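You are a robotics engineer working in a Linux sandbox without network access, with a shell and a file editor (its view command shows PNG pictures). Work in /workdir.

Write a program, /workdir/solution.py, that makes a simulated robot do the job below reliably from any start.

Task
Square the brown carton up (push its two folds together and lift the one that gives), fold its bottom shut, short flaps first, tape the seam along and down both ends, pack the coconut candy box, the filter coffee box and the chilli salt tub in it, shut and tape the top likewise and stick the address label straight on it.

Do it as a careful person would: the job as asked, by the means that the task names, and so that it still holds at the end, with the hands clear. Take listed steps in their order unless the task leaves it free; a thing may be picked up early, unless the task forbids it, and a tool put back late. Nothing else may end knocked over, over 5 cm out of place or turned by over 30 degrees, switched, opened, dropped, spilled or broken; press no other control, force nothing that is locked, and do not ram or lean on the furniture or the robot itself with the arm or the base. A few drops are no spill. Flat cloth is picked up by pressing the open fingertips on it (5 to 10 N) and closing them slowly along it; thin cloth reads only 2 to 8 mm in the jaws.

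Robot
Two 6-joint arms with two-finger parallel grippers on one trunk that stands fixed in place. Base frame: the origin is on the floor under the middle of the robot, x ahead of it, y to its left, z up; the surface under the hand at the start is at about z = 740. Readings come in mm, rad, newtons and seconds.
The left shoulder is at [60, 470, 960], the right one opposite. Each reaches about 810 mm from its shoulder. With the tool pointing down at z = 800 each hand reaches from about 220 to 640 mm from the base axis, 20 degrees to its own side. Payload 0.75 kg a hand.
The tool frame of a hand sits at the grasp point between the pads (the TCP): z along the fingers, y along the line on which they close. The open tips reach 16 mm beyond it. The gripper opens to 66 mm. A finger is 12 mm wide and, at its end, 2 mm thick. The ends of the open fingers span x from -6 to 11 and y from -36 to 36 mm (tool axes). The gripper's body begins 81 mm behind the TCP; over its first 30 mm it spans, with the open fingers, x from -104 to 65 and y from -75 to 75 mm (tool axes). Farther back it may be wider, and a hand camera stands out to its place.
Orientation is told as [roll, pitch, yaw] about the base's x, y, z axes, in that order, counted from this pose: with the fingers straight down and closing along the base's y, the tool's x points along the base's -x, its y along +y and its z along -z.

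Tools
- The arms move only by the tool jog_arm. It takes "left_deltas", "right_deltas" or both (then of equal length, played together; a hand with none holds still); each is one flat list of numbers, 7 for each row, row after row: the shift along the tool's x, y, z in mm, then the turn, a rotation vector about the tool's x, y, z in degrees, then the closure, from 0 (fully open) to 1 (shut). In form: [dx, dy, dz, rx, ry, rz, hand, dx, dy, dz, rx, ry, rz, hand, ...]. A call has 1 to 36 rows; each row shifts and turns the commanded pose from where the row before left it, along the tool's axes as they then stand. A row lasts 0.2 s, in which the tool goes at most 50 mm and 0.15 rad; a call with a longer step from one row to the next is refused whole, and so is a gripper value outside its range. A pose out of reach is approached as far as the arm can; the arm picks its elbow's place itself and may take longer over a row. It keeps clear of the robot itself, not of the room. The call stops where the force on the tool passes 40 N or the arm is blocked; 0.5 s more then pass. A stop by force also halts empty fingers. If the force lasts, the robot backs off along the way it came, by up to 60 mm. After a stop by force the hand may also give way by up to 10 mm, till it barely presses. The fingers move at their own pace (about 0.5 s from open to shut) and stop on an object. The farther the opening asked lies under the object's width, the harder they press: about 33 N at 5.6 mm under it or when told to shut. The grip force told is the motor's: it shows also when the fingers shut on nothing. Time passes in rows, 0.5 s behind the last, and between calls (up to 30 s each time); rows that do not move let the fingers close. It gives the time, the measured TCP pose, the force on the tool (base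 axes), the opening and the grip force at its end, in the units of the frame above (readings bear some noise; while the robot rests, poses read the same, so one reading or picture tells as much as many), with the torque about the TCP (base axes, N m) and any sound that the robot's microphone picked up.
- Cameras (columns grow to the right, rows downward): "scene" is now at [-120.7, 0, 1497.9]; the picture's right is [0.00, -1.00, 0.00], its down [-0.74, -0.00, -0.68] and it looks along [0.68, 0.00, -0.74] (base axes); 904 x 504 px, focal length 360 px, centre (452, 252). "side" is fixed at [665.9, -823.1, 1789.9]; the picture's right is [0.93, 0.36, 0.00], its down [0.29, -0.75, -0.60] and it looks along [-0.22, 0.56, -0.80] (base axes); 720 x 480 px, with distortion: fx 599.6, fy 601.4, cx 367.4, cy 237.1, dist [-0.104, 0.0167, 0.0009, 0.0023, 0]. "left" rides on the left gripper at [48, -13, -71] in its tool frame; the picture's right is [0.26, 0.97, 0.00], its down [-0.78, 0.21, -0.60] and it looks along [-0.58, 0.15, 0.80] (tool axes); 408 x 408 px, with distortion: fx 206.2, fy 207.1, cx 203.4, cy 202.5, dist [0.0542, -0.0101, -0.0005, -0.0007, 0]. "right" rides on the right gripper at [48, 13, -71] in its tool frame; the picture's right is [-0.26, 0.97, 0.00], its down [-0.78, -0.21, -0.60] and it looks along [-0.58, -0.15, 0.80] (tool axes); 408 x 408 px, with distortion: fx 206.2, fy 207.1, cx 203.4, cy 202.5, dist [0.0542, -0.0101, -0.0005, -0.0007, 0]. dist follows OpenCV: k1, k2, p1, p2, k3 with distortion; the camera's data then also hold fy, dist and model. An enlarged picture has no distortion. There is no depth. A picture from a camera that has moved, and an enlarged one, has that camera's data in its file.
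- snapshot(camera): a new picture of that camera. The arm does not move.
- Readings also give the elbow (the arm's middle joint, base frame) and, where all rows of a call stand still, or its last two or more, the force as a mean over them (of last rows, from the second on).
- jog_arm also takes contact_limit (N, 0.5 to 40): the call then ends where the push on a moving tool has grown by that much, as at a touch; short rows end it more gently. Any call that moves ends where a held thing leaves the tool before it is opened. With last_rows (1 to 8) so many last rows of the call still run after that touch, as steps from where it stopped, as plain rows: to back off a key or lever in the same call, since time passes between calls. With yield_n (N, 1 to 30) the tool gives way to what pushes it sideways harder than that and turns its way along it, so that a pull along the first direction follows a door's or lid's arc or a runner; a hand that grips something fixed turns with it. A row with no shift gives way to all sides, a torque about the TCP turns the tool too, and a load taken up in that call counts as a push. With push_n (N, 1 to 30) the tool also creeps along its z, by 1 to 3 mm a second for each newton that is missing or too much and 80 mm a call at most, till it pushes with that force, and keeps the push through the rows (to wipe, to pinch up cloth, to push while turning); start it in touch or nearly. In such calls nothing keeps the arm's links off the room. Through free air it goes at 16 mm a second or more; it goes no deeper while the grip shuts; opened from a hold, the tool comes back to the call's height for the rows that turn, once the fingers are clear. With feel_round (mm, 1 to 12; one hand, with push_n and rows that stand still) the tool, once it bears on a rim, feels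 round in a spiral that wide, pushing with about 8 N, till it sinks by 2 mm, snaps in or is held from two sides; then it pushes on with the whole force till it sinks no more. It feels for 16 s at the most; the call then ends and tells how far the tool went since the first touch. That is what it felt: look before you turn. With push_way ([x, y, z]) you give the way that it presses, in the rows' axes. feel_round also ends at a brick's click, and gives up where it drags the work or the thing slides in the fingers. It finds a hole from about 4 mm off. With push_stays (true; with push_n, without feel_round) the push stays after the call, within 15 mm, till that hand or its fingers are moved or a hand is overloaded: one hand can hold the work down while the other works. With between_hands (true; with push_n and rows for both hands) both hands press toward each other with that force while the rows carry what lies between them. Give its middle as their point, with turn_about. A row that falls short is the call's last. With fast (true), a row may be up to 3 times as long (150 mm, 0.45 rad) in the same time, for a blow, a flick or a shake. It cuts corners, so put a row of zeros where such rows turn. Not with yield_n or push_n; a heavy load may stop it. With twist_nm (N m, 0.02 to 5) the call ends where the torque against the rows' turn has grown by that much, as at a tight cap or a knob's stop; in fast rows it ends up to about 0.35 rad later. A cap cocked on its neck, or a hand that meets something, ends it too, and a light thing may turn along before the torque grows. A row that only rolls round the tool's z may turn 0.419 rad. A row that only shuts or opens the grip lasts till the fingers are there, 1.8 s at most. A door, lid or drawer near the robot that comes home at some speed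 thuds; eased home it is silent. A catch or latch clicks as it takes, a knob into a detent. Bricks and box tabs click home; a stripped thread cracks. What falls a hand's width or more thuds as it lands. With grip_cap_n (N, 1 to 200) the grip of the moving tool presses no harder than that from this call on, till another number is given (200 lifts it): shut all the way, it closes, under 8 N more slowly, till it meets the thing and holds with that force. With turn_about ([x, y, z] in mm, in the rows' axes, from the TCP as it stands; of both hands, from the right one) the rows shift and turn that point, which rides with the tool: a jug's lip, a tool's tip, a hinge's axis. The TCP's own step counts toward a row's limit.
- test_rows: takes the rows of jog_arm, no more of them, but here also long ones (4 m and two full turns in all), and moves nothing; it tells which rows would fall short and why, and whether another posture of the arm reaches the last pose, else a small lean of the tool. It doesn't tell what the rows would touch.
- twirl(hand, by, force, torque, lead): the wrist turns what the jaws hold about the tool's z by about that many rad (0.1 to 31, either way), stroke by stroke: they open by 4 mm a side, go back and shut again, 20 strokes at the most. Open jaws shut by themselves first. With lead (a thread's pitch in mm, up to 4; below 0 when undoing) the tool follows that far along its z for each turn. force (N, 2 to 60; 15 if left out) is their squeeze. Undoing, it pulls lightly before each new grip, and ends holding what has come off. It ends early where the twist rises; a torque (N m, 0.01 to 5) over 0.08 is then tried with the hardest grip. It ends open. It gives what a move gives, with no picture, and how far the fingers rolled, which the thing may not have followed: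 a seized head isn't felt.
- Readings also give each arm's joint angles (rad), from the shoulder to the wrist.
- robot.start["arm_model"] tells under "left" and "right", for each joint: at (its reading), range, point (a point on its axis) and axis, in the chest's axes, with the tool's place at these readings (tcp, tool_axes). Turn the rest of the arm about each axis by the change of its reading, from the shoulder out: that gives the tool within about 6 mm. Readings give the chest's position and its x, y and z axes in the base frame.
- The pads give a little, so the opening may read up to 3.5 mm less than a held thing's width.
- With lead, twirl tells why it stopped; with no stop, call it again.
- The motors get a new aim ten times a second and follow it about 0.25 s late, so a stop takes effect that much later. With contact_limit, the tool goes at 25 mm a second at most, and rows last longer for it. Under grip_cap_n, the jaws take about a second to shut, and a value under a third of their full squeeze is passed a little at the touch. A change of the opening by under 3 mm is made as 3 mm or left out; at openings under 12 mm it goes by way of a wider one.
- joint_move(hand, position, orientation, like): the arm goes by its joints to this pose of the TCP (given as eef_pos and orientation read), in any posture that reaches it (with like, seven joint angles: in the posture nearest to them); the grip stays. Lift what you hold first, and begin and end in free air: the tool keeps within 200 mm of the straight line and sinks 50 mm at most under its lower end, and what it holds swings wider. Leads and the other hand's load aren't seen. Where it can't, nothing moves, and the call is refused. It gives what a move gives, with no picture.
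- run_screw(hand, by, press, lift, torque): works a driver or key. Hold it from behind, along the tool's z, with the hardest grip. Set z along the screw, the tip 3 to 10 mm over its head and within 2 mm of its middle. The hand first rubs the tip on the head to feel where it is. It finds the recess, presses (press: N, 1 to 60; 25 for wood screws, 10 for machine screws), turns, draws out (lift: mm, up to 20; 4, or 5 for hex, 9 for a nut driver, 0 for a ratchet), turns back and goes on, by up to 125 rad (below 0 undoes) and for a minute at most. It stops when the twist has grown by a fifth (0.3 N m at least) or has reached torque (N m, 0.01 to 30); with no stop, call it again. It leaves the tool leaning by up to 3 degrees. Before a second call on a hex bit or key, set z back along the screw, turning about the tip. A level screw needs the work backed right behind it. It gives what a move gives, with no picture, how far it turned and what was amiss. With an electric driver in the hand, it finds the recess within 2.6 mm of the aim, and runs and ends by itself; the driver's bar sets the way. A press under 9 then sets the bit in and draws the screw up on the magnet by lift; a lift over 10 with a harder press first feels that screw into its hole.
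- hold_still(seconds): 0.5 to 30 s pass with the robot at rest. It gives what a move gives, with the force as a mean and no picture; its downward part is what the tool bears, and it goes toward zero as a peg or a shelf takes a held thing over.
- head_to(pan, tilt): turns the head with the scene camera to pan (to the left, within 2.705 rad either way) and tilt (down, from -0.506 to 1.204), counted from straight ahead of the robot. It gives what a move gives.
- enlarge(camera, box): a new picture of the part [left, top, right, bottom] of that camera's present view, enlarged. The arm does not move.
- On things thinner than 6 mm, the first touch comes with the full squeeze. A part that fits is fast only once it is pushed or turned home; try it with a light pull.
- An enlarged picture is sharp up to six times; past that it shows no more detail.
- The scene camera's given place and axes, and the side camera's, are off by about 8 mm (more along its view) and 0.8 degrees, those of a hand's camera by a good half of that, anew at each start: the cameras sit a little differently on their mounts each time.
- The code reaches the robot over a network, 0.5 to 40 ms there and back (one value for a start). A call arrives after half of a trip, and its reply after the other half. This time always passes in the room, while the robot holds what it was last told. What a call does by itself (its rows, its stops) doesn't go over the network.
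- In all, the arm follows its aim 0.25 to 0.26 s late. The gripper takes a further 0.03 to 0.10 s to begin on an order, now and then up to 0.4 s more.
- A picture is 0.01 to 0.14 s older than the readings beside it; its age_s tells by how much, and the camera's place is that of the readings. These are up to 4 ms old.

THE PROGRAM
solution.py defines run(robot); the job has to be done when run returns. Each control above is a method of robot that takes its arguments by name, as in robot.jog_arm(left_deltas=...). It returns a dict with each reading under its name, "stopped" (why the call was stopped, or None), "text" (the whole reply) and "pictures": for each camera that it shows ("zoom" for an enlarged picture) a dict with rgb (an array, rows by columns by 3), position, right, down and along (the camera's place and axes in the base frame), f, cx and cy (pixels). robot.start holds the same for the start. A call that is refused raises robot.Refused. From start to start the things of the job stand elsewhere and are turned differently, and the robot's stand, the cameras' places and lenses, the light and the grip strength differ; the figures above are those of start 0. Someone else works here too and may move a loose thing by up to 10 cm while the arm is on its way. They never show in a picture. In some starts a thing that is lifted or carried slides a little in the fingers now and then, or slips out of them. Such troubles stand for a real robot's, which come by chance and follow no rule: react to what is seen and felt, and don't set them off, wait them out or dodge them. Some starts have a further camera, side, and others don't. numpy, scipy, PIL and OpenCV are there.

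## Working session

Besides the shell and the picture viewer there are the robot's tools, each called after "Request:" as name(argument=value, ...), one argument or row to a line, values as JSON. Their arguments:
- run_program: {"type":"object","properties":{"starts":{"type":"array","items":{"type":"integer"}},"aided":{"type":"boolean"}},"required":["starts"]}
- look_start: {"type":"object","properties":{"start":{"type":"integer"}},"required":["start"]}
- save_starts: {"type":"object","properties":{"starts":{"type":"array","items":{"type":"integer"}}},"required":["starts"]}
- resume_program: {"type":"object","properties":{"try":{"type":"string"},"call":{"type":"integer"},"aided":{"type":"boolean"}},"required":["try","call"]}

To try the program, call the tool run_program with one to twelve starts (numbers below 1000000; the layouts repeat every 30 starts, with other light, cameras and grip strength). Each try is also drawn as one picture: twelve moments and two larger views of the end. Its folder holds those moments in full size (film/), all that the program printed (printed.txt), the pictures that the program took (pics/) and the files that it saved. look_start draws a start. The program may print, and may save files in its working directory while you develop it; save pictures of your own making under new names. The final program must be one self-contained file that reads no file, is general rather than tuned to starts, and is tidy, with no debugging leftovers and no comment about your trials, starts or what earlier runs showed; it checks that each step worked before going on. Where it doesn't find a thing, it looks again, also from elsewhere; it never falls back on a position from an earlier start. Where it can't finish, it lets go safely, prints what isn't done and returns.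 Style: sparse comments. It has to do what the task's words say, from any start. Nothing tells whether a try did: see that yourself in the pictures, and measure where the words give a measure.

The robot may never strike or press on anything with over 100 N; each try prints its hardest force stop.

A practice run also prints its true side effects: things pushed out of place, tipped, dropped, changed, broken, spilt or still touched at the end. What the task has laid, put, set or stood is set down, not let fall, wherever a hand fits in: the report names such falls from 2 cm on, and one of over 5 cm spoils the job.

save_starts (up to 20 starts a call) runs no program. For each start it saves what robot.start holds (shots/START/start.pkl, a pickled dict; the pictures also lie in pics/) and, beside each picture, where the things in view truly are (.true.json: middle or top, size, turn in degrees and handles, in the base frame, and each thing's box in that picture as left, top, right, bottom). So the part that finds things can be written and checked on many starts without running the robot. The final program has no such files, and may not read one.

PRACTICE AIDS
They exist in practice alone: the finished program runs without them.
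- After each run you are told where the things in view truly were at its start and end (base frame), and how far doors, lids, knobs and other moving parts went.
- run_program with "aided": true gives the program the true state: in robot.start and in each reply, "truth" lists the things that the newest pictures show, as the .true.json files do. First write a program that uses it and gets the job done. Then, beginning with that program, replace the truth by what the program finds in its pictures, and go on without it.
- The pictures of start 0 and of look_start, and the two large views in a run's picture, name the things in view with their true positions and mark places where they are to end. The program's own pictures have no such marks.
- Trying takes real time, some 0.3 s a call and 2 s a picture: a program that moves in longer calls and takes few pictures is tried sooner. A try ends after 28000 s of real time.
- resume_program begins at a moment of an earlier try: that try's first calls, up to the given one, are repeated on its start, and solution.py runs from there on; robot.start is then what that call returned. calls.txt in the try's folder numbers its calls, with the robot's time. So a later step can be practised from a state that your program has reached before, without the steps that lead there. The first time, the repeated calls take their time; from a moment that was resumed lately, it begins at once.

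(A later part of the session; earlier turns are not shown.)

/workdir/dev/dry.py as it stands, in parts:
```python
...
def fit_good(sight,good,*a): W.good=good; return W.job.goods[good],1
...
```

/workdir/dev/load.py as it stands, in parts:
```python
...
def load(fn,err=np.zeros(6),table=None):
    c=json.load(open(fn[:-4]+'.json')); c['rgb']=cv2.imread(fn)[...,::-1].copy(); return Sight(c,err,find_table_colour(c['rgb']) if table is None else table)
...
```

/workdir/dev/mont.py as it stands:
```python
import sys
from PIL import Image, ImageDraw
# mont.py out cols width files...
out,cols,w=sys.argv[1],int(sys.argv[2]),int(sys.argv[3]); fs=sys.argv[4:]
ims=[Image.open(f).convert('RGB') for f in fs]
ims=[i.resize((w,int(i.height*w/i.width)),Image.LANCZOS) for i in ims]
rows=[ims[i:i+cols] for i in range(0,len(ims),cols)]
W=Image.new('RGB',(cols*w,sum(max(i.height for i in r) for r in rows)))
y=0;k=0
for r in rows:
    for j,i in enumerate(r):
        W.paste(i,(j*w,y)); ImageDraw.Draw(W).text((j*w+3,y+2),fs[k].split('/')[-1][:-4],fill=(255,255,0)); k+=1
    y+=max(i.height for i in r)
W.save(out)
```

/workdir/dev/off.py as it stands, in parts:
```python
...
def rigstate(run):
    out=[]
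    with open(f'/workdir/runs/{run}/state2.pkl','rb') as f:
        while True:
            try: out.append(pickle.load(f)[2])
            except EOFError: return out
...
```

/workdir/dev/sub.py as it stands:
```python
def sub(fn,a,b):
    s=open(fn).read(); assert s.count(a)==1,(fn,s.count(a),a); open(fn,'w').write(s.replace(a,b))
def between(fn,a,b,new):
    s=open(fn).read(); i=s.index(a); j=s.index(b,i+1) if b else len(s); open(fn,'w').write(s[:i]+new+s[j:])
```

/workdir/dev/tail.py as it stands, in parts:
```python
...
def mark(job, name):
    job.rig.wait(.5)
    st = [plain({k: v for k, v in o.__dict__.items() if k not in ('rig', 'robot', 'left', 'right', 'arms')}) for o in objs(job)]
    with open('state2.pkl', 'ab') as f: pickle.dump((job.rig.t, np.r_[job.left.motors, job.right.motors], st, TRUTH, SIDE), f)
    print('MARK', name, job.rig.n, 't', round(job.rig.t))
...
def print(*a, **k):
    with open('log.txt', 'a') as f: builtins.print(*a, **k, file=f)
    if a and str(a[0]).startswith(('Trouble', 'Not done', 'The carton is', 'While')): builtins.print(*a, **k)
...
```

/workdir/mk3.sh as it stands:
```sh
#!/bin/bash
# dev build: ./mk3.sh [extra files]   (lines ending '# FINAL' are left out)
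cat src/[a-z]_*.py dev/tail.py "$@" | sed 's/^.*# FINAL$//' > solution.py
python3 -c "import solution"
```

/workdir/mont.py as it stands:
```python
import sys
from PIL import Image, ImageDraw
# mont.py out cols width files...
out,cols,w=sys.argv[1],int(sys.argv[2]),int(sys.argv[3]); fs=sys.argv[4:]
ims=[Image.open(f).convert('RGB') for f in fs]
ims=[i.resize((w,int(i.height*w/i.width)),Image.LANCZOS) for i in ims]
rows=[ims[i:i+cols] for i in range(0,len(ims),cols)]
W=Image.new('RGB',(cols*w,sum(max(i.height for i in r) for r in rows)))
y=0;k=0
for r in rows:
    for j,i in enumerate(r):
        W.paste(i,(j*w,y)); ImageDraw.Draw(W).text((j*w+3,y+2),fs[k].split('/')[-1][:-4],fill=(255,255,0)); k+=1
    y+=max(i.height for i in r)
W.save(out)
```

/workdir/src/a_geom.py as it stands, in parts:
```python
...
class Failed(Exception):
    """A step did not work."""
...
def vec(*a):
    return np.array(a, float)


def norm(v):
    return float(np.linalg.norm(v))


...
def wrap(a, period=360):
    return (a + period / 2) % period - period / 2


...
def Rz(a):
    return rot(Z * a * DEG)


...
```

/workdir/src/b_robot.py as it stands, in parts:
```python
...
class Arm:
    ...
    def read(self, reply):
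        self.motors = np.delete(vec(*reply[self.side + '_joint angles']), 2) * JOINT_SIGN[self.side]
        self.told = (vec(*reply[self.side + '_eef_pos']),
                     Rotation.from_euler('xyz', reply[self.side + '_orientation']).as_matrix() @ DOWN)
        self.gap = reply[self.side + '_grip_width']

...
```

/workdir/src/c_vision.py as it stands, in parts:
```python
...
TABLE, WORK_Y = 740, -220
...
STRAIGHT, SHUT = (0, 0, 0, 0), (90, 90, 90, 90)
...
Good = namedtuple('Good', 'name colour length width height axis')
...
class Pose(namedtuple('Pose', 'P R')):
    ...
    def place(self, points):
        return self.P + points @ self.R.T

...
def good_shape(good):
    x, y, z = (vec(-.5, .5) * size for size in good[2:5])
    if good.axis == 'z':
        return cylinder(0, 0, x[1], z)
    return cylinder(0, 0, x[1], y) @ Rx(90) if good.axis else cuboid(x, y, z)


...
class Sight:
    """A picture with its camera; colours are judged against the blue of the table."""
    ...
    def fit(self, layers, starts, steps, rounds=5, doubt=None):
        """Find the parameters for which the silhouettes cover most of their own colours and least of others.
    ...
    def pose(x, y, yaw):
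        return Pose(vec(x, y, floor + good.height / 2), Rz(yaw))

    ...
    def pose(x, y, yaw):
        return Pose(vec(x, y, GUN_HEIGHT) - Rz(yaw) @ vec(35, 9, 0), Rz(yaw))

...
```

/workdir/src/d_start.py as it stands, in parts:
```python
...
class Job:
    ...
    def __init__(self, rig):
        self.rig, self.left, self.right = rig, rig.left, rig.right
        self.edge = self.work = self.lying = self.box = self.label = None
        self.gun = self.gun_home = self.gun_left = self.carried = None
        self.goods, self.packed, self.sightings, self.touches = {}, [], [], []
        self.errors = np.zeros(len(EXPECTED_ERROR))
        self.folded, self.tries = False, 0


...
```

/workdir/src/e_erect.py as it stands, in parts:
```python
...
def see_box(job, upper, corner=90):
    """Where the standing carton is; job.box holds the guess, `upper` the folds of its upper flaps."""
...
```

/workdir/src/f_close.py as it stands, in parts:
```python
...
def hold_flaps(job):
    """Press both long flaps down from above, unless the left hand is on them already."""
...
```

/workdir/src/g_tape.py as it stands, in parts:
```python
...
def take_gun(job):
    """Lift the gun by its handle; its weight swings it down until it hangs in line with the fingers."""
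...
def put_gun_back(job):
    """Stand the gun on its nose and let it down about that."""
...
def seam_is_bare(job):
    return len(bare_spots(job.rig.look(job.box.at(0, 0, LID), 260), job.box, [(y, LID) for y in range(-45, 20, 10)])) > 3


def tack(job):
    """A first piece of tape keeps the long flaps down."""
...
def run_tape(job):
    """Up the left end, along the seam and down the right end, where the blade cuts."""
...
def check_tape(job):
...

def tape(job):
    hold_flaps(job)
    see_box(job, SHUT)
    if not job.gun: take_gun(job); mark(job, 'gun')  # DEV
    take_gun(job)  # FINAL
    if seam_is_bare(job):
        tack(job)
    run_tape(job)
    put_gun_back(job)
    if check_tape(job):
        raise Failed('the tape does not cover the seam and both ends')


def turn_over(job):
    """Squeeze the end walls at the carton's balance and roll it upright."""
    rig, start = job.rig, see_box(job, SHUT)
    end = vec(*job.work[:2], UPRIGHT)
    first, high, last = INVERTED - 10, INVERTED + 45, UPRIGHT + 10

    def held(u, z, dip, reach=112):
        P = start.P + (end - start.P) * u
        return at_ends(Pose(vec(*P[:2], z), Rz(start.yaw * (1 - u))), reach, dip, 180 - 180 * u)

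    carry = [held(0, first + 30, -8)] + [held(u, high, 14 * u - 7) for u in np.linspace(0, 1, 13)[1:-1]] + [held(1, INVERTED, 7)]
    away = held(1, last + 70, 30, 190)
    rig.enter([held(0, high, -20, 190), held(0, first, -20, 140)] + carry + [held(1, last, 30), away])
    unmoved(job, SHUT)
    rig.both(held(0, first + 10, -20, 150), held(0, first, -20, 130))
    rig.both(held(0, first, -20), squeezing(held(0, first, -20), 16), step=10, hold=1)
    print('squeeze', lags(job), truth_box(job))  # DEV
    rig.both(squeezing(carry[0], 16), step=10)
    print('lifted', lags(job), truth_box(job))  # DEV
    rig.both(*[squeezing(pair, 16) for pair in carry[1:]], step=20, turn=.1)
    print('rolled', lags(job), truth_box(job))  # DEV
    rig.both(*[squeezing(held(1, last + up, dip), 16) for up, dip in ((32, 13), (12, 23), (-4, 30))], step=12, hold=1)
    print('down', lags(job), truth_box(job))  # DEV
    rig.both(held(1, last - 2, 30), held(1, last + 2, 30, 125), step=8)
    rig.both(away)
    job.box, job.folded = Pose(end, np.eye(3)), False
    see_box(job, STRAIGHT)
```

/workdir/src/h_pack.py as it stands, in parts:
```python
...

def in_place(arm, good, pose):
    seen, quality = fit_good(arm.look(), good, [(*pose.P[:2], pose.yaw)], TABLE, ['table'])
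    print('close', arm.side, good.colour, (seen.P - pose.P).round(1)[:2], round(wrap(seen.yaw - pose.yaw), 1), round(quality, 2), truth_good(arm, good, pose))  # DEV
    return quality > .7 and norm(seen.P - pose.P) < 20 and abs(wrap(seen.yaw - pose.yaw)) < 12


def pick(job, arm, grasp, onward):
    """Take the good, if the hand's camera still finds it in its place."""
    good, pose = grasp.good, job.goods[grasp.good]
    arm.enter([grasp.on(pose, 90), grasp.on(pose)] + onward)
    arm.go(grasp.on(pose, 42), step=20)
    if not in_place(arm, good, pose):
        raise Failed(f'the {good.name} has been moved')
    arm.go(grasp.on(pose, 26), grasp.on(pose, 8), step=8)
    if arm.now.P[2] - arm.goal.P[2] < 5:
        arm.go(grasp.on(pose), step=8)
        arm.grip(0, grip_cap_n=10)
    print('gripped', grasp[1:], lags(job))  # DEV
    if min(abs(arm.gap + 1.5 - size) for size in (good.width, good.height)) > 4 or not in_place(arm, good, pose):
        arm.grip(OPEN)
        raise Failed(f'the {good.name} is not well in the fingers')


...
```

```bash
cd /workdir && for d in runs/08[2-9]_*; do n=$(grep -c "left the tool" $d/log.txt 2>/dev/null); echo "$d $n: $(grep -B1 -A2 'left the tool' $d/log.txt 2>/dev/null | grep -v '^--' | cut -c1-60 | tr '\n' '|' | cut -c1-420)"; done
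```

```text
runs/082_start18 0: 
runs/082_start19 1: box [371 -221 -1.5] 0.99 0.93 | true [370 -221 871] -2.0 til|STOP 184 stopped in row 2 (right hand): the held thing left |crease l [0 1 0] F[0 -1 1] w61 r [0 1 0] F[3 1 -4] w17 | tru|box [372.5 -216 -3] 0.99 0.93 | true [370 -216 871] -1.0 til|
runs/082_start24 1: box [369 -220.5 -1.7] 0.99 0.95 | true [365 -222 871] -3.0 t|STOP 202 stopped in row 3 (right hand): the held thing left |crease l [0 0 2] F[-1 0 1] w61 r [1 0 0] F[2 2 -2] w18 | tru|box [363 -215.5 1.3] 0.99 0.95 | true [358 -218 871] 2.0 til|
runs/082_start3 1: box [369.5 -223 -4.2] 1.0 0.98 | true [366 -224 871] -5.0 ti|STOP 195 stopped in row 3 (right hand): the held thing left |crease l [0 0 0] F[-1 0 1] w61 r [1 -1 0] F[1 -1 -4] w17 | t|box [370.5 -219.5 -6.2] 0.99 0.98 | true [365 -222 871] -4.0|
runs/083_start18 0: 
runs/084_start18 1: gripped l [-2 0 -1] F[2 0 4] w50 r [3 -2 -8] F[2 -1 -2] w58 |STOP 363 stopped in row 5 (left hand): the held thing left t|carried l [4 -5 9] F[2 -1 3] w0 r [3 -2 -8] F[1 0 2] w58 | g|box [358 -221.5 0.8] 0.98 0.98 | true [356 -221 792] 1.0 til|
runs/085_start18 1: gripped l [-2 0 -1] F[-1 1 4] w50 r [3 -2 -8] F[2 -2 -2] w58|STOP 364 stopped in row 4 (left hand): the held thing left t|carried l [3 -8 17] F[0 0 8] w2 r [3 -2 -8] F[2 0 3] w58 | g|box [358 -221.5 0.8] 0.98 0.98 | true [356 -221 792] 1.0 til|
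runs/086_start11 1: box [409.1 -220 -1.8] 0.99 1.0 | true [410 -216 871] -2.0 ti|STOP 184 stopped in row 3 (right hand): the held thing left |crease l [1 1 1] F[-1 0 1] w61 r [2 0 1] F[5 1 -4] w17 | tru|box [408.6 -214.5 -2.2] 0.99 1.0 | true [408 -211 871] -1.0 |
runs/086_start13 0: 
runs/086_start14 0: 
runs/086_start19 1: box [371 -219.5 -2.5] 0.99 0.93 | true [369 -220 871] -4.0 t|STOP 184 stopped in row 5 (right hand): the held thing left |crease l [0 2 -1] F[1 0 0] w61 r [0 0 -1] F[4 1 -5] w19 | tr|box [368.5 -214.5 -3.5] 0.99 0.92 | true [366 -214 871] -2.0|
runs/086_start25 0: 
runs/086_start26 1: box [370 -220 -1] 0.99 0.97 | true [371 -219 871] -1.0 tilt |STOP 186 stopped in row 5 (right hand): the held thing left |crease l [1 0 2] F[-1 0 1] w61 r [0 0 0] F[1 0 -4] w17 | tru|box [371 -214 -0.5] 0.98 0.97 | true [369 -212 871] 0.0 tilt|
runs/087_start30 0: 
runs/087_start31 1: box [371 -222 -0.5] 0.99 0.94 | true [372 -222 871] 0.0 tilt|STOP 186 stopped in row 3 (right hand): the held thing left |crease l [1 1 -1] F[-1 1 2] w61 r [1 0 1] F[-2 0 -1] w17 | t|box [372.5 -216 -0.5] 0.98 0.98 | true [372 -216 871] 1.0 ti|
runs/087_start34 1: box [363.5 -219 -0.7] 0.99 1.0 | true [372 -220 871] -1.0 ti|STOP 221 stopped in row 5 (right hand): the held thing left |held gun [-32.5 54 -1.8] -0.03 [-151.7 -37.1 240.7] Trouble |  FAILED call 223 t 294 l [4 -2 10] F[0 0 4] w66 r [2 -2 7] |
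runs/087_start42 1: box [369.5 -222.5 -0.2] 0.99 0.93 | true [364 -226 871] -1.0|STOP 185 stopped in row 3 (right hand): the held thing left |crease l [0 1 0] F[-1 0 2] w61 r [-1 0 0] F[-1 0 -5] w16 | t|box [365.5 -216.5 0.5] 0.99 0.93 | true [360 -222 871] 1.0 t|
runs/087_start43 0: 
runs/087_start44 2: box [370 -221.5 -1] 0.99 0.95 | true [368 -225 871] -3.0 til|STOP 185 stopped in row 3 (right hand): the held thing left |crease l [-1 1 1] F[1 -1 -1] w61 r [-1 1 0] F[1 1 -4] w17 | |box [367 -215.5 0] 0.99 0.94 | true [364 -220 871] 0.0 tilt |box [365.5 -214.5 0] 1.0 0.93 | true [365 -219 871] -1.0 til|STOP 222 stopped in row 6 (right hand): the held thing left |held gun [-18.5 230.6 -1.2] 0.94 [-145.8 -40.5 437.4] 
runs/087_start46 2: box [371 -220.5 -1.2] 0.99 0.97 | true [369 -216 871] -1.0 t|STOP 184 stopped in row 4 (right hand): the held thing left |crease l [0 1 0] F[1 0 0] w61 r [2 0 0] F[7 2 -3] w18 | true|box [371.5 -213.5 -2.2] 0.98 0.97 | true [369 -211 871] 0.0 |gripped l [8 -3 -13] F[2 0 -2] w59 r [-4 0 -5] F[-1 -2 4] w5|STOP 443 stopped in row 7 (right hand): the held thing left |carried l [8 -1 -13] F[0 0 0] w59 r [2 6 8] F[2 1 3] w
runs/087_start57 2: box [370 -220 -0.8] 0.99 1.0 | true [374 -220 871] 0.0 tilt |STOP 185 stopped in row 3 (right hand): the held thing left |crease l [0 0 1] F[-1 0 0] w61 r [0 1 0] F[5 2 -3] w17 | tru|box [371 -214 -0.8] 0.99 1.0 | true [373 -214 871] 0.0 tilt |box [365 -214.5 -2] 0.99 1.0 | true [368 -214 871] -2.0 tilt|STOP 222 stopped in row 8 (right hand): the held thing left |held gun [-34.8 -31.9 -13] 0.17 [-123.1 -35.8 164.1] T
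runs/088_start46 0: 
runs/089_start32 0: 
runs/089_start34 2: box [373.5 -224.5 -1.5] 0.99 0.94 | true [378 -222 871] -3.0|STOP 185 stopped in row 3 (right hand): the held thing left |crease l [0 0 1] F[-1 1 1] w61 r [1 0 -1] F[5 1 -4] w17 | tr|box [373.5 -223.5 0] 0.99 0.93 | true [374 -220 871] -1.0 ti|close left green [-0.8 1] 0.0 0.83 | good [0 -5 0] yaw 0 til|STOP 411 stopped in row 7 (left hand): the held thing left t|carried l [8 -3 9] F[-2 4 3] w0 r [3 -1 -8] F[2 0 2] w
runs/089_start35 3: box [368.5 -220.5 -0.2] 0.99 0.98 | true [366 -224 871] 0.0 |STOP 185 stopped in row 4 (right hand): the held thing left |crease l [0 0 0] F[-2 0 1] w61 r [0 -1 -1] F[1 0 -4] w17 | t|box [368 -214 0.2] 0.99 0.98 | true [366 -218 871] 1.0 tilt |box [364 -215.5 -1.5] 1.0 0.96 | true [364 -219 871] -2.0 ti|STOP 222 stopped in row 7 (right hand): the held thing left |Trouble taping the bottom: the tape gun has slipped ou
runs/089_start36 2: box [369 -222 -2] 0.99 0.95 | true [370 -220 871] -2.0 tilt |STOP 185 stopped in row 4 (right hand): the held thing left |STOP 186 stopped in row 1 (right hand): the held thing left |crease l [1 0 1] F[1 -1 0] w61 r [-1 0 1] F[1 0 -3] w19 | tr|box [369 -218 -4] 0.98 0.94 | true [366 -216 871] -1.0 tilt |
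runs/089_start37 0: 
runs/089_start38 3: box [370.5 -224.5 -2.2] 0.99 0.95 | true [367 -226 871] -4.0|STOP 185 stopped in row 3 (right hand): the held thing left |STOP 186 stopped in row 2 (right hand): the held thing left |crease l [1 2 -1] F[1 -2 -1] w61 r [0 0 0] F[1 2 -2] w17 | t|box [366 -219 -2.2] 0.99 0.94 | true [362 -222 871] -2.0 til|box [360.5 -214.5 -0.8] 0.98 1.0 | true [361 -220 792] -1.0 |STOP 686 stopped in row 5 (right hand): the held thing
runs/089_start39 1: box [371 -221.5 -2.8] 0.98 0.97 | true [373 -222 871] -4.0 t|STOP 185 stopped in row 3 (right hand): the held thing left |crease l [0 0 0] F[-1 0 1] w61 r [0 1 0] F[1 2 -4] w17 | tru|box [370 -217 -2] 0.98 0.96 | true [370 -216 871] -2.0 tilt |
runs/089_start46 1: box [371.5 -219.5 -1] 0.99 0.93 | true [370 -215 871] -1.0 t|STOP 183 stopped in row 3 (right hand): the held thing left |crease l [1 1 0] F[0 -1 1] w61 r [1 0 1] F[0 2 -3] w17 | tru|box [372.5 -214.5 -1.2] 0.98 0.97 | true [369 -211 871] 0.0 |
```

```bash
cd /workdir && ls runs/089_start35/film; python3 - <<'E'
import json,glob
f=glob.glob('shots/5/pics/*scene*.true.json')[0]
for t in json.load(open(f)) if isinstance(json.load(open(f)),list) else json.load(open(f))['things']:
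    if 'gun' in t['name']: print(t)
E
```

```text
00_0s.png
01_80s.png
02_151s.png
03_239s.png
04_293s.png
05_344s.png
06_388s.png
07_403s.png
08_427s.png
09_431s.png
10_448s.png
11_456s.png
```

```bash
cd /workdir && for d in runs/089_*; do echo $d; grep -E "^close" $d/log.txt | cut -c1-100 | awk '{printf "%s;  ", $0; if (NR%2==0) print ""}' | sed 's/| good//g; s/tilt [0-9]*//g; s/close //g'; echo; done
```

```text
runs/089_start32
right green [-4.2 4.8] 0.0 0.96  [-11 4 0] yaw -1 ;  left card [3.5 -3.2] 0.0 0.79  [13 -3 0] yaw 80 ;  
right card [-6.8 3] 0.0 0.97  [10 -7 0] yaw -70 ;  left red [6 2] 0.0 0.8  [10 -9 0] yaw 0 ;  
right red [-7.5 0.5] 0.5 0.96  [7 -11 0] yaw 0 ;  
runs/089_start34
left green [-0.8 1] 0.0 0.83  [0 -5 0] yaw 0 ;  left green [-1.8 0.2] 0.0 0.83  [1 4 0] yaw 0 ;  
right green [-13 0] 0.0 0.92  [7 -5 0] yaw 0 ;  left card [-1 -1.8] 0.0 0.78  [9 0 0] yaw 48 ;  
right card [2 4.8] 0.0 0.97  [7 -3 0] yaw 78 ;  left red [0.8 0.2] 0.5 0.84  [-7 -4 0] yaw 0 ;  
right red [-1 6] 0.0 0.97  [7 -5 0] yaw 0 ;  
runs/089_start35

runs/089_start36
left green [1.5 2.5] 0.0 0.91  [2 2 0] yaw 1 ;  right green [-5.2 0] 0.0 1.0  [2 -1 0] yaw 0 ;  
left card [1.8 -1.2] 0.0 0.87  [0 2 0] yaw 87 ;  right card [-3.5 -0.5] 0.0 1.0  [0 -1 0] yaw -63 ;  
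left red [-6.2 2.2] 0.5 0.95  [1 -2 0] yaw 0 ;  right red [-5.2 0.2] 0.0 0.99  [3 0 0] yaw 1 ;  

runs/089_start37
right green [-24.8 2.5] 7.0 0.83  [-3 -4 0] yaw -1 ;  right green [-22.5 2] 6.0 0.83  [-2 -5 0] yaw -0 ;  
right green [-25 2] 6.0 0.84  [-2 -6 0] yaw -1 ;  
runs/089_start38
left green [-2 0] -1.0 0.93  [-3 -2 0] yaw 0 ;  right green [-3.8 0] 0.0 0.78  [-1 -4 0] yaw 0 ;  
left card [-1.5 0] 0.0 0.96  [1 -3 0] yaw -31 ;  right card [-3 3.2] 0.0 0.78  [1 -4 0] yaw -2 ;  
left red [-1 -1] 0.0 0.93  [-4 2 0] yaw 0 ;  right red [-3 2] 0.0 0.78  [0 -4 0] yaw 0 ;  

runs/089_start39
left green [-5.2 4] 0.0 0.92  [6 1 0] yaw -1 ;  right green [8.8 -4] 0.0 0.75  [5 -2 0] yaw 1 ;  
left card [-6.5 3.2] 0.0 0.98  [5 1 0] yaw 4 ;  right card [6.5 -4.2] 0.0 0.76  [5 0 0] yaw 35 ;  
left red [-2.2 -6.5] -1.0 0.94  [0 -4 0] yaw 0 ;  right red [4.5 1] 8.0 0.84  [6 -3 0] yaw 0 ;  

runs/089_start46
left green [-5.2 0] -0.5 0.93  [-5 5 0] yaw 0 ;  right green [-2.2 0.2] 0.0 1.0  [-1 4 0] yaw 0 ;  
left card [-7.2 0.2] 0.0 0.94  [-5 4 0] yaw 32 ;  right card [-0.2 -0.5] 0.0 1.0  [-3 2 0] yaw 62 ;  
left red [-7.2 -1.8] -0.5 0.95  [-5 3 0] yaw 0 ;  right red [-3.5 0] 0.0 1.0  [0 4 0] yaw 0 ;  
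```

```bash
cd /workdir && for s in 36 37 38 39 46; do echo $s; grep -E "close|gripped" runs/089_start$s/log.txt | sed 's/^.*close/close/' | grep -v gripped | cut -c1-90 | sed 's/| good//g; s/tilt [0-9]*//g; s/close //g' | awk '{printf "%s; ", $0} END {print ""}'; done; grep -n "close" runs/089_start37/log.txt | cut -c1-250; ls runs/089_start37/pics | tail -30
```

```text
36
left green [1.2 2.8] 0.5 0.92  [2 2 0] yaw 1 ; left green [1.5 2.5] 0.0 0.91  [2 2 0] yaw 1 ; right green [-4.5 2.2] 4.0 1.0  [2 1 0] yaw 2 ; right green [-5.2 0] 0.0 1.0  [2 -1 0] yaw 0 ; left card [2.8 0.2] 0.0 0.92  [0 4 0] yaw 88 ; left card [1.8 -1.2] 0.0 0.87  [0 2 0] yaw 87 ; right card [-5.5 2.5] 0.0 1.0  [1 2 0] yaw -63 ; right card [-3.5 -0.5] 0.0 1.0  [0 -1 0] yaw -63 ; left red [-5.8 4.2] -1.0 0.96  [0 -3 0] yaw -0 ; left red [-6.2 2.2] 0.5 0.95  [1 -2 0] yaw 0 ; right red [-7.2 1.5] 1.5 1.0  [2 2 0] yaw 1 ; right red [-5.2 0.2] 0.0 0.99  [3 0 0] yaw 1 ; 
37
right green [-12.5 1.8] -2.5 0.93  [-3 -2 0] yaw 0 ; right green [-24.8 2.5] 7.0 0.83  [-3 -4 0] yaw -1 ; right green [-10.8 2] -1.5 0.94  [-3 -2 0] yaw -0 ; right green [-22.5 2] 6.0 0.83  [-2 -5 0] yaw -0 ; right green [-13.5 1.8] -2.0 0.92  [-2 -2 0] yaw 0 ; right green [-25 2] 6.0 0.84  [-2 -6 0] yaw -1 ; 
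38
left green [-2 -0.5] 0.0 0.96  [-2 -3 0] yaw 0 ; left green [-2 0] -1.0 0.93  [-3 -2 0] yaw 0 ; right green [-10 2] 0.0 0.85  [-1 -3 0] yaw 0 ; right green [-3.8 0] 0.0 0.78  [-1 -4 0] yaw 0 ; left card [-2.8 -0.8] 0.0 0.98  [1 -4 0] yaw -31 ; left card [-1.5 0] 0.0 0.96  [1 -3 0] yaw -31 ; right card [-1.5 4.5] 0.0 0.86  [1 -4 0] yaw -2 ; right card [-3 3.2] 0.0 0.78  [1 -4 0] yaw -2 ; left red [-0.2 -1.8] 0.0 0.96  [-5 1 0] yaw 0 ; left red [-1 -1] 0.0 0.93  [-4 2 0] yaw 0 ; right red [-2 4] 0.0 0.85  [0 -4 0] yaw 0 ; right red [-3 2] 0.0 0.78  [0 -4 0] yaw 0 ; 
39
left green [-6.2 4] -1.0 0.96  [6 1 0] yaw -1 ; left green [-5.2 4] 0.0 0.92  [6 1 0] yaw -1 ; right green [2.8 -1.8] 0.0 0.73  [6 -3 0] yaw 1 ; right green [8.8 -4] 0.0 0.75  [5 -2 0] yaw 1 ; left card [-6 2.2] 0.0 0.98  [6 1 0] yaw 4 ; left card [-6.5 3.2] 0.0 0.98  [5 1 0] yaw 4 ; right card [6.5 -3] 0.0 0.78  [5 0 0] yaw 35 ; right card [6.5 -4.2] 0.0 0.76  [5 0 0] yaw 35 ; left red [2 -7.2] -2.0 0.98  [0 -8 0] yaw -1 ; left red [-2.2 -6.5] -1.0 0.94  [0 -4 0] yaw 0 ; right red [6.5 -3.2] 0.5 0.81  [5 -2 0] yaw 0 ; right red [4.5 1] 8.0 0.84  [6 -3 0] yaw 0 ; 
46
left green [-12.8 -4.5] 0.0 0.87  [-5 3 0] yaw 0 ; left green [-5.2 0] -0.5 0.93  [-5 5 0] yaw 0 ; right green [-3.8 0.2] 0.5 1.0  [-2 5 0] yaw 0 ; right green [-2.2 0.2] 0.0 1.0  [-1 4 0] yaw 0 ; left card [-8 -2.8] 0.0 0.94  [-5 2 0] yaw 32 ; left card [-7.2 0.2] 0.0 0.94  [-5 4 0] yaw 32 ; right card [-3 0.2] 0.0 1.0  [-3 3 0] yaw 62 ; right card [-0.2 -0.5] 0.0 1.0  [-3 2 0] yaw 62 ; left red [-8.8 -2.5] 0.0 0.97  [-5 2 0] yaw 0 ; left red [-7.2 -1.8] -0.5 0.95  [-5 3 0] yaw 0 ; right red [-3 -0.8] 0.0 1.0  [0 4 0] yaw 0 ; right red [-3.5 0] 0.0 1.0  [0 4 0] yaw 0 ; 
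80:good green [0.93 0.57] good card [0.91 0.74] good red [0.97 0.66] close right green [-12.5 1.8] -2.5 0.93 | good [-3 -2 0] yaw 0 tilt 0
82:close right green [-24.8 2.5] 7.0 0.83 | good [-3 -4 0] yaw -1 tilt 0
86:good green [0.93 0.58] good card [0.91 0.74] good red [0.98 0.67] close right green [-10.8 2] -1.5 0.94 | good [-3 -2 0] yaw -0 tilt 0
88:close right green [-22.5 2] 6.0 0.83 | good [-2 -5 0] yaw -0 tilt 0
92:good green [0.93 0.58] good card [0.91 0.74] good red [0.98 0.67] close right green [-13.5 1.8] -2.0 0.92 | good [-2 -2 0] yaw 0 tilt 0
94:close right green [-25 2] 6.0 0.84 | good [-2 -6 0] yaw -1 tilt 0
410_zoom.json
410_zoom.png
411_zoom.json
411_zoom.png
414_zoom.json
414_zoom.png
415_scene.json
415_scene.png
416_zoom.json
416_zoom.png
417_zoom.json
417_zoom.png
418_zoom.json
418_zoom.png
419_zoom.json
419_zoom.png
424_zoom.json
424_zoom.png
425_scene.json
425_scene.png
429_zoom.json
429_zoom.png
430_scene.json
430_scene.png
432_scene.json
432_scene.png
433_zoom.json
433_zoom.png
434_zoom.json
434_zoom.png
```

```bash
cd /workdir && grep -n "FAILED" runs/089_start37/log.txt | cut -c1-60; ls runs/089_start37/pics/ | grep -E "^(38|39|40)" | grep png | tr '\n' ' '; sed -n 372,392p runs/089_start37/calls.txt | tr '\n' ';'
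```

```text
84:  FAILED call 361 t 452 l [6 -2 -12] F[2 -1 0] w58 r [-2 
90:  FAILED call 384 t 469 l [5 -2 -11] F[1 -1 0] w58 r [-2 
96:  FAILED call 407 t 486 l [4 -1 -9] F[0 -1 -1] w58 r [-3 
383_zoom.png 384_scene.png 386_scene.png 387_zoom.png 388_zoom.png 391_zoom.png 392_scene.png 393_zoom.png 394_zoom.png 395_zoom.png 396_zoom.png 401_zoom.png 402_scene.png 406_zoom.png 407_scene.png 409_scene.png 372 457.4 s enlarge;373 458.4 s joint_move;374 460.6 s joint_move;375 461.5 s jog_arm;376 462.6 s jog_arm;377 462.6 s enlarge;378 462.7 s snapshot;379 464.2 s jog_arm;380 464.9 s jog_arm;381 467.5 s jog_arm;382 467.5 s enlarge;383 467.5 s snapshot;384 469.1 s jog_arm;385 469.1 s snapshot;386 469.1 s enlarge;387 469.5 s enlarge;388 471.9 s jog_arm;389 474.0 s joint_move;390 474.0 s enlarge;391 474.2 s snapshot;392 474.2 s enlarge;
```

```bash
cd /workdir && python3 mont.py /tmp/m.png 2 600 runs/089_start37/pics/401_zoom.png runs/089_start37/pics/406_zoom.png
```

```text
(no output)
```

View /tmp/m.png

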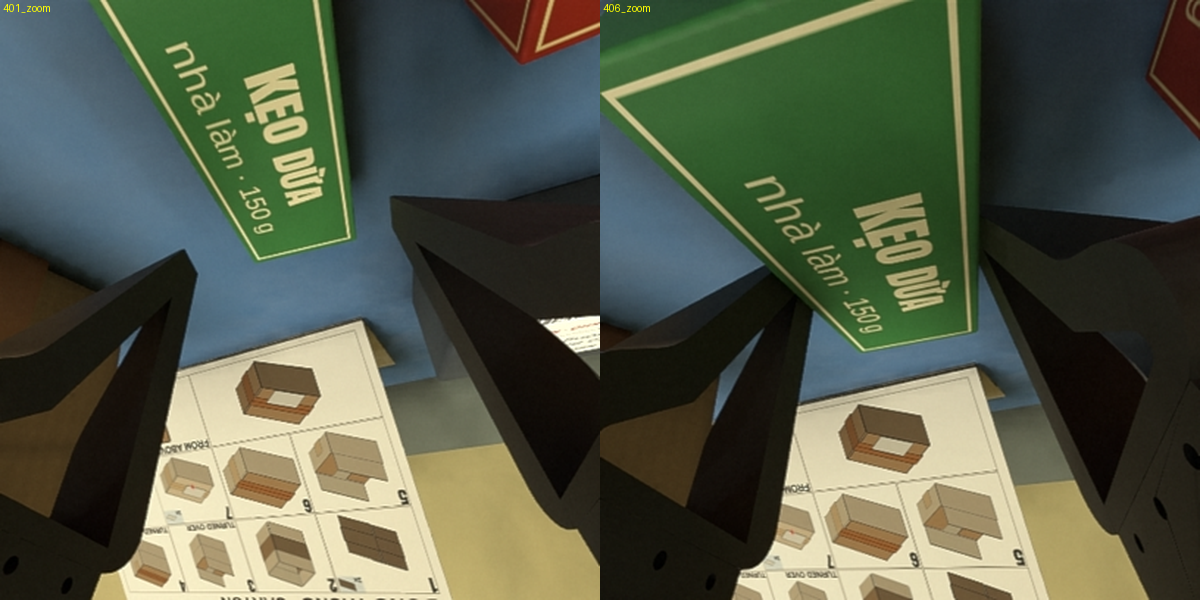

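```bash
cd /workdir && cat dev/off.py; cat runs/089_start37/pics/406_zoom.json; grep -n "def \|^[A-Z_]* =" dev/sub.py
```

```text
"""Offline helpers: exec(open('dev/off.py').read())"""
import sys, glob, json, pickle
src=''.join(open(f).read() for f in sorted(glob.glob('/workdir/src/[a-z]_*.py')))
exec('\n'.join(l if not l.endswith('# DEV') else '' for l in src.split('\n')))
from PIL import Image
np.set_printoptions(linewidth=200,suppress=True,precision=2)
def rigstate(run):
    out=[]
    with open(f'/workdir/runs/{run}/state2.pkl','rb') as f:
        while True:
            try: out.append(pickle.load(f)[2])
            except EOFError: return out
def sight_of(run,name):
    st=rigstate(run)[-1][1]
    f=f'/workdir/runs/{run}/pics/{name}.png'
    pic=json.load(open(f[:-3]+'json')); pic['rgb']=np.array(Image.open(f).convert('RGB'))
    return Sight(pic,st['camera_error'],st['table_colour'])
def overlay(s,shapes,out):
    a=s.rgb.copy(); b=np.zeros_like(a)
    for n,c in (('table',(0,0,160)),('card',(200,150,60)),('red',(255,0,0)),('green',(0,255,0)),('white',(255,255,255))): b[s.colour(n)]=c
    for sh,c in zip(shapes,((0,255,0),(255,0,255),(0,255,255))):
        cs=cv2.findContours(s.draw(sh).astype(np.uint8),cv2.RETR_LIST,cv2.CHAIN_APPROX_NONE)[0]
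        for im in (a,b): cv2.drawContours(im,cs,-1,c,1)
    im=np.hstack([a,b]); im=cv2.resize(im,None,fx=1400/im.shape[1],fy=1400/im.shape[1],interpolation=cv2.INTER_AREA); Image.fromarray(im).save(out)
def zoom_at(run,call):
    """Sight of the last enlarge call up to that call."""
    calls=[l.split() for l in open(f'/workdir/runs/{run}/calls.txt') if l[0].isdigit()]
    z=[int(c[0]) for c in calls if c[-1]=='enlarge']; fs=sorted(glob.glob(f'/workdir/runs/{run}/pics/*zoom.png'),key=lambda f:int(f.split('/')[-1].split('_')[0]))
    return sight_of(run,[f for c,f in zip(z[-len(fs):],fs) if c<=call][-1].split('/')[-1][:-4])
def stack(fs,out='/tmp/o.png'):
    ims=[Image.open(f) for f in fs]; W=Image.new('RGB',(max(i.width for i in ims),sum(i.height for i in ims))); y=0
    for i in ims: W.paste(i,(0,y)); y+=i.height
    W.save(out)
{"position": [298.2, 71.9, 811.4], "right": [0.415, 0.9034, 0.1079], "down": [0.38, -0.2799, 0.8816], "along": [0.8267, -0.3248, -0.4594], "f": 214.6, "cx": 202.9, "cy": 202.2, "age_s": 0.034}1:def sub(fn,a,b):
3:def between(fn,a,b,new):
```

```bash
cd /workdir && cat > /tmp/t.py <<'E'
exec(open('dev/off.py').read())
run='089_start37'
st=rigstate(run)[-1]
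goods=st[0]['goods']; print([ (k[1],v[1]) for k,v in goods.items()])
k,v=[(k,v) for k,v in goods.items() if 'candy' in k[1]][0]; good=Good(*k[1:]); pose=Pose(v[1],v[2])
for name in ('401_zoom','406_zoom'):
    f=f'runs/{run}/pics/{name}.png'; pic=json.load(open(f[:-3]+'json')); pic['rgb']=np.array(Image.open(f).convert('RGB'))
    s=Sight(pic,np.zeros(6),st[3]['table_colour'])
    s0=s.origin.copy()
    for dz in (-6,0,6):
        s.origin=s0+Z*dz
        p,q=fit_good(s,good,[(*pose.P[:2],pose.yaw)],TABLE,['table'])
        layer=lambda x,y,yaw,z:[Pose(vec(x,y,z),Rz(yaw)).place(good_shape(good))],[good.colour],['table']
        x,q2=s.fit([layer],[(*pose.P[:2],pose.yaw,pose.P[2])],(4,4,4,2),doubt=vec(12,12,6,4))
        print(name,dz,(p.P-pose.P).round(1),round(p.yaw-pose.yaw,1),round(q,2),'|',(x-np.r_[pose.P[:2],pose.yaw,pose.P[2]]).round(1),round(q2,2))
E
python3 /tmp/t.py
```

```text
[('coconut candy box', array([364.8 ,  53.06, 757.  ])), ('chilli salt tub', array([330.96, 281.66, 763.  ])), ('filter coffee box', array([322.16, 149.65, 760.  ]))]
401_zoom -6 [-18.5  -0.2   0. ] -8.5 0.82 | [-15.8  -0.8  -3.8  -5.2] 0.95
401_zoom 0 [-12.5  -2.    0. ] -4.0 0.96 | [-12.   -2.   -3.8  -0.2] 0.97
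401_zoom 6 [-4. -6.  0.] -3.0 0.99 | [-3.  -6.  -3.5  1.1] 0.99
406_zoom -6 [-27.2  -2.    0. ] 8.0 0.69 | [-11.   -6.5  -4.5 -11. ] 0.98
406_zoom 0 [-21.  -2.   0.] 2.0 0.84 | [-15.8  -6.   -5.   -5.5] 0.98
406_zoom 6 [-32.5  -2.2   0. ] -5.0 0.99 | [-24.   -3.   -4.    1.2] 0.97
```

```bash
cd /workdir && python3 - <<'E'
exec(open('dev/sub.py').read())
f='src/h_pack.py'
sub(f,"def in_place(arm, good, pose):","def in_place(arm, good, pose, leeway):")
sub(f,"norm(seen.P - pose.P) < 20 and abs(wrap(seen.yaw - pose.yaw)) < 12","norm(seen.P - pose.P) < leeway and abs(wrap(seen.yaw - pose.yaw)) < .6 * leeway")
sub(f,"    if not in_place(arm, good, pose):","    if not in_place(arm, good, pose, 23):")
sub(f,"or not in_place(arm, good, pose):","or not in_place(arm, good, pose, 38):")
f='src/g_tape.py'
between(f,"def tape(job):","def turn_over(job):",'''def tape(job):
    if not job.taped:
        hold_flaps(job)
        see_box(job, SHUT)
        if not job.gun: take_gun(job); mark(job, 'gun')  # DEV
        take_gun(job)  # FINAL
        if seam_is_bare(job):
            tack(job)
        run_tape(job)
        job.taped = True
        put_gun_back(job)
    bare, job.taped = check_tape(job), False
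    if bare:
        raise Failed('the tape does not cover the seam and both ends')


''')
sub('src/d_start.py',"self.folded, self.tries = False, 0","self.folded, self.taped, self.tries = False, False, 0")
E
cat dev/sub.py; sed -n '/^def tape(job)/,/^def turn_over/p' src/g_tape.py; ./mk3.sh
```

```text
def sub(fn,a,b):
    s=open(fn).read(); assert s.count(a)==1,(fn,s.count(a),a); open(fn,'w').write(s.replace(a,b))
def between(fn,a,b,new):
    s=open(fn).read(); i=s.index(a); j=s.index(b,i+1) if b else len(s); open(fn,'w').write(s[:i]+new+s[j:])
def tape(job):
    if not job.taped:
        hold_flaps(job)
        see_box(job, SHUT)
        if not job.gun: take_gun(job); mark(job, 'gun')  # DEV
        take_gun(job)  # FINAL
        if seam_is_bare(job):
            tack(job)
        run_tape(job)
        job.taped = True
        put_gun_back(job)
    bare, job.taped = check_tape(job), False
    if bare:
        raise Failed('the tape does not cover the seam and both ends')


def turn_over(job):
```

Request:
run_program(
  starts=[63,65,67,70,75,77,80,81,82,83,84,88],
  aided=true,
)

```text
start 63: the program ran to its end; ended at 880 s after 719 calls; force stops 0; side effects: none; picture: runs/090_start63/film.png
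truly, at the start (base frame, mm): brown carton middle [445.0, -114.0, 742.0], turned -63.0 degrees; coconut candy box middle [481.0, 100.0, 757.0], turned 166.0 degrees; brown carton inside top [405.0, -134.0, 823.0], turned -63.0 degrees; filter coffee box middle [428.0, 319.0, 760.0], turned -73.0 degrees; chilli salt tub middle [354.0, 140.0, 763.0], turned -51.0 degrees; address label middle [552.0, 235.0, 815.0], turned -103.0 degrees; brown carton left bottom flap middle [354.0, -126.0, 748.0], turned to 0.0 degrees (shut 90.0, open 0.0); brown carton front bottom flap middle [364.0, -155.0, 742.0], turned to 0.0 degrees (shut 90.0, open 0.0); brown carton left wall middle [432.0, -87.0, 748.0], turned to 2.0 degrees (shut 90.0, open 0.0); brown carton left top flap middle [510.0, -48.0, 748.0], turned to 0.0 degrees (shut 90.0, open 0.0); brown carton back bottom flap middle [436.0, -298.0, 751.0], turned to 0.0 degrees (shut 90.0, open 0.0); brown carton front top flap middle [527.0, -73.0, 742.0], turned to 0.0 degrees (shut 90.0, open 0.0); brown carton back wall middle [517.0, -257.0, 751.0], turned to 178.0 degrees (shut 90.0, open 0.0); brown carton right bottom flap middle [453.0, -323.0, 745.0], turned to -0.0 degrees (shut 90.0, open 0.0); brown carton right wall middle [531.0, -284.0, 745.0], turned to 2.0 degrees (shut 90.0, open 0.0); label feeder middle [577.0, 229.0, 777.0], turned -103.0 degrees
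truly, at the end (base frame, mm): brown carton middle [441.0, -220.0, 792.0], turned -91.0 degrees; coconut candy box middle [373.0, -160.0, 764.0], turned 177.0 degrees; brown carton inside top [359.0, -219.0, 748.0], turned -91.0 degrees; filter coffee box middle [393.0, -224.0, 765.0], turned 178.0 degrees; chilli salt tub middle [306.0, -220.0, 768.0], turned 128.0 degrees; address label middle [320.0, -213.0, 845.0], turned 179.0 degrees; brown carton right top flap middle [359.0, -287.0, 838.0], turned to 90.9 degrees (shut 90.0, open 0.0); brown carton front top flap middle [400.0, -220.0, 843.0], turned to 90.3 degrees (shut 90.0, open 0.0); brown carton back top flap middle [318.0, -212.0, 843.0], turned to 90.3 degrees (shut 90.0, open 0.0); brown carton right wall middle [357.0, -328.0, 792.0], turned to 92.1 degrees (shut 90.0, open 0.0); brown carton left top flap middle [358.0, -145.0, 839.0], turned to 90.0 degrees (shut 90.0, open 0.0)
truly, parts that move: brown carton left bottom flap turns from 90 (shut) to 0 (open) degrees: 0 at the start, 0 to 105 on the way, 89.7 at the end; brown carton front bottom flap turns from 90 (shut) to 0 (open) degrees: 0 at the start, -0.6 to 90.4 on the way, 90 at the end; brown carton left wall turns from 90 (shut) to 0 (open) degrees: 2 at the start, 2 to 135 on the way, 92.1 at the end; brown carton left top flap turns from 90 (shut) to 0 (open) degrees: 0 at the start, 0 to 105.2 on the way, 90 at the end; brown carton back bottom flap turns from 90 (shut) to 0 (open) degrees: 0 at the start, -0.2 to 90.7 on the way, 90 at the end; brown carton front top flap turns from 90 (shut) to 0 (open) degrees: 0 at the start, -1.1 to 90.3 on the way, 90.3 at the end; brown carton back wall turns from 90 (shut) to 0 (open)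 degrees: 178 at the start, 45 to 178 on the way, 87.9 at the end; brown carton right bottom flap turns from 90 (shut) to 0 (open) degrees: -0 at the start, -0 to 157.9 on the way, 89.7 at the end
The carton is packed, taped and labelled.

start 65: the program ran to its end; ended at 876 s after 700 calls; force stops 0; side effects: none; picture: runs/090_start65/film.png
truly, at the start (base frame, mm): brown carton middle [465.0, -87.0, 742.0], turned -93.0 degrees; coconut candy box middle [389.0, 105.0, 757.0], turned 87.0 degrees; brown carton inside top [421.0, -85.0, 823.0], turned -93.0 degrees; filter coffee box middle [293.0, 67.0, 760.0], turned 53.0 degrees; chilli salt tub middle [404.0, 270.0, 763.0], turned -19.0 degrees; address label middle [520.0, 194.0, 815.0], turned -67.0 degrees; label feeder middle [544.0, 204.0, 777.0], turned -67.0 degrees; brown carton front bottom flap middle [374.0, -82.0, 742.0], turned to 0.0 degrees (shut 90.0, open 0.0); brown carton left bottom flap middle [380.0, -52.0, 748.0], turned to 0.0 degrees (shut 90.0, open 0.0); brown carton back bottom flap middle [366.0, -242.0, 751.0], turned to 0.0 degrees (shut 90.0, open 0.0); brown carton right bottom flap middle [368.0, -272.0, 745.0], turned to -0.0 degrees (shut 90.0, open 0.0); brown carton left wall middle [467.0, -57.0, 748.0], turned to 2.0 degrees (shut 90.0, open 0.0); brown carton back wall middle [457.0, -247.0, 751.0], turned to 178.0 degrees (shut 90.0, open 0.0); brown carton right wall middle [455.0, -277.0, 745.0], turned to 2.0 degrees (shut 90.0, open 0.0); brown carton left top flap middle [554.0, -62.0, 748.0], turned to 0.0 degrees (shut 90.0, open 0.0); brown carton front top flap middle [557.0, -92.0, 742.0], turned to 0.0 degrees (shut 90.0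, open 0.0)
truly, at the end (base frame, mm): brown carton middle [444.0, -213.0, 792.0], turned -90.0 degrees; coconut candy box middle [385.0, -157.0, 764.0], turned 0.0 degrees; brown carton inside top [362.0, -213.0, 748.0], turned -90.0 degrees; filter coffee box middle [397.0, -221.0, 765.0], turned -1.0 degrees; chilli salt tub middle [309.0, -218.0, 768.0], turned -170.0 degrees; address label middle [323.0, -211.0, 845.0], turned -179.0 degrees; brown carton right top flap middle [363.0, -283.0, 838.0], turned to 91.7 degrees (shut 90.0, open 0.0); brown carton front top flap middle [403.0, -213.0, 843.0], turned to 90.2 degrees (shut 90.0, open 0.0); brown carton back top flap middle [321.0, -210.0, 843.0], turned to 90.3 degrees (shut 90.0, open 0.0); brown carton right wall middle [362.0, -324.0, 792.0], turned to 91.0 degrees (shut 90.0, open 0.0); brown carton left top flap middle [362.0, -141.0, 839.0], turned to 90.0 degrees (shut 90.0, open 0.0)
truly, parts that move: brown carton front bottom flap turns from 90 (shut) to 0 (open) degrees: 0 at the start, 0 to 90.3 on the way, 90 at the end; brown carton left bottom flap turns from 90 (shut) to 0 (open) degrees: 0 at the start, 0 to 105.2 on the way, 89.7 at the end; brown carton back bottom flap turns from 90 (shut) to 0 (open) degrees: 0 at the start, 0 to 90.9 on the way, 90 at the end; brown carton right bottom flap turns from 90 (shut) to 0 (open) degrees: -0 at the start, -0 to 156.4 on the way, 89.7 at the end; brown carton left wall turns from 90 (shut) to 0 (open) degrees: 2 at the start, 2 to 135 on the way, 91 at the end; brown carton back wall turns from 90 (shut) to 0 (open) degrees: 178 at the start, 45 to 178 on the way, 89 at the end; brown carton right wall turns from 90 (shut) to 0 (open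) degrees: 2 at the start, 2 to 135 on the way, 91 at the end; brown carton left top flap turns from 90 (shut) to 0 (open) degrees: 0 at the start, 0 to 105.4 on the way, 90 at the end
The carton is packed, taped and labelled.

start 67: the program ran to its end; ended at 845 s after 689 calls; force stops 0; side effects: none; picture: runs/090_start67/film.png
truly, at the start (base frame, mm): brown carton middle [347.0, -118.0, 742.0], turned -95.0 degrees; coconut candy box middle [360.0, 51.0, 757.0], turned -9.0 degrees; brown carton inside top [303.0, -114.0, 823.0], turned -95.0 degrees; filter coffee box middle [319.0, 148.0, 760.0], turned -3.0 degrees; chilli salt tub middle [326.0, 280.0, 763.0], turned 38.0 degrees; address label middle [495.0, 152.0, 815.0], turned -95.0 degrees; brown carton left wall middle [350.0, -88.0, 748.0], turned to 2.0 degrees (shut 90.0, open 0.0); brown carton front top flap middle [438.0, -126.0, 742.0], turned to 0.0 degrees (shut 90.0, open 0.0); brown carton left top flap middle [437.0, -95.0, 748.0], turned to 0.0 degrees (shut 90.0, open 0.0); brown carton back wall middle [333.0, -277.0, 751.0], turned to 178.0 degrees (shut 90.0, open 0.0); brown carton back top flap middle [424.0, -285.0, 751.0], turned to 0.0 degrees (shut 90.0, open 0.0); brown carton left bottom flap middle [263.0, -80.0, 748.0], turned to 0.0 degrees (shut 90.0, open 0.0); brown carton front bottom flap middle [256.0, -110.0, 742.0], turned to 0.0 degrees (shut 90.0, open 0.0); brown carton back bottom flap middle [242.0, -269.0, 751.0], turned to 0.0 degrees (shut 90.0, open 0.0); leaflet middle [680.0, -169.0, 873.0], turned -88.0 degrees; label feeder middle [521.0, 150.0, 777.0], turned -95.0 degrees
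truly, at the end (base frame, mm): brown carton middle [441.0, -215.0, 792.0], turned -89.0 degrees; coconut candy box middle [374.0, -159.0, 764.0], turned 1.0 degrees; brown carton inside top [359.0, -216.0, 748.0], turned -89.0 degrees; filter coffee box middle [393.0, -221.0, 765.0], turned 0.0 degrees; chilli salt tub middle [306.0, -223.0, 768.0], turned -142.0 degrees; address label middle [321.0, -214.0, 845.0], turned -178.0 degrees; brown carton right top flap middle [361.0, -285.0, 838.0], turned to 91.1 degrees (shut 90.0, open 0.0); brown carton front top flap middle [400.0, -215.0, 843.0], turned to 90.3 degrees (shut 90.0, open 0.0); brown carton back top flap middle [318.0, -212.0, 843.0], turned to 90.3 degrees (shut 90.0, open 0.0); brown carton right wall middle [361.0, -326.0, 792.0], turned to 91.5 degrees (shut 90.0, open 0.0); brown carton left top flap middle [356.0, -143.0, 839.0], turned to 90.0 degrees (shut 90.0, open 0.0)
truly, parts that move: brown carton left wall turns from 90 (shut) to 0 (open) degrees: 2 at the start, 2 to 135 on the way, 91.5 at the end; brown carton front top flap turns from 90 (shut) to 0 (open) degrees: 0 at the start, -0.6 to 90.3 on the way, 90.3 at the end; brown carton left top flap turns from 90 (shut) to 0 (open) degrees: 0 at the start, 0 to 105.3 on the way, 90 at the end; brown carton back wall turns from 90 (shut) to 0 (open) degrees: 178 at the start, 45 to 178 on the way, 88.5 at the end; brown carton back top flap turns from 90 (shut) to 0 (open) degrees: 0 at the start, 0 to 90.3 on the way, 90.3 at the end; brown carton left bottom flap turns from 90 (shut) to 0 (open) degrees: 0 at the start, 0 to 105.9 on the way, 89.7 at the end; brown carton front bottom flap turns from 90 (shut) to 0 (open) degrees: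 0 at the start, 0 to 90.3 on the way, 90 at the end; brown carton back bottom flap turns from 90 (shut) to 0 (open) degrees: 0 at the start, 0 to 90.8 on the way, 90 at the end
The carton is packed, taped and labelled.

start 70: the program ran to its end; ended at 890 s after 718 calls; force stops 0; side effects: none; picture: runs/090_start70/film.png
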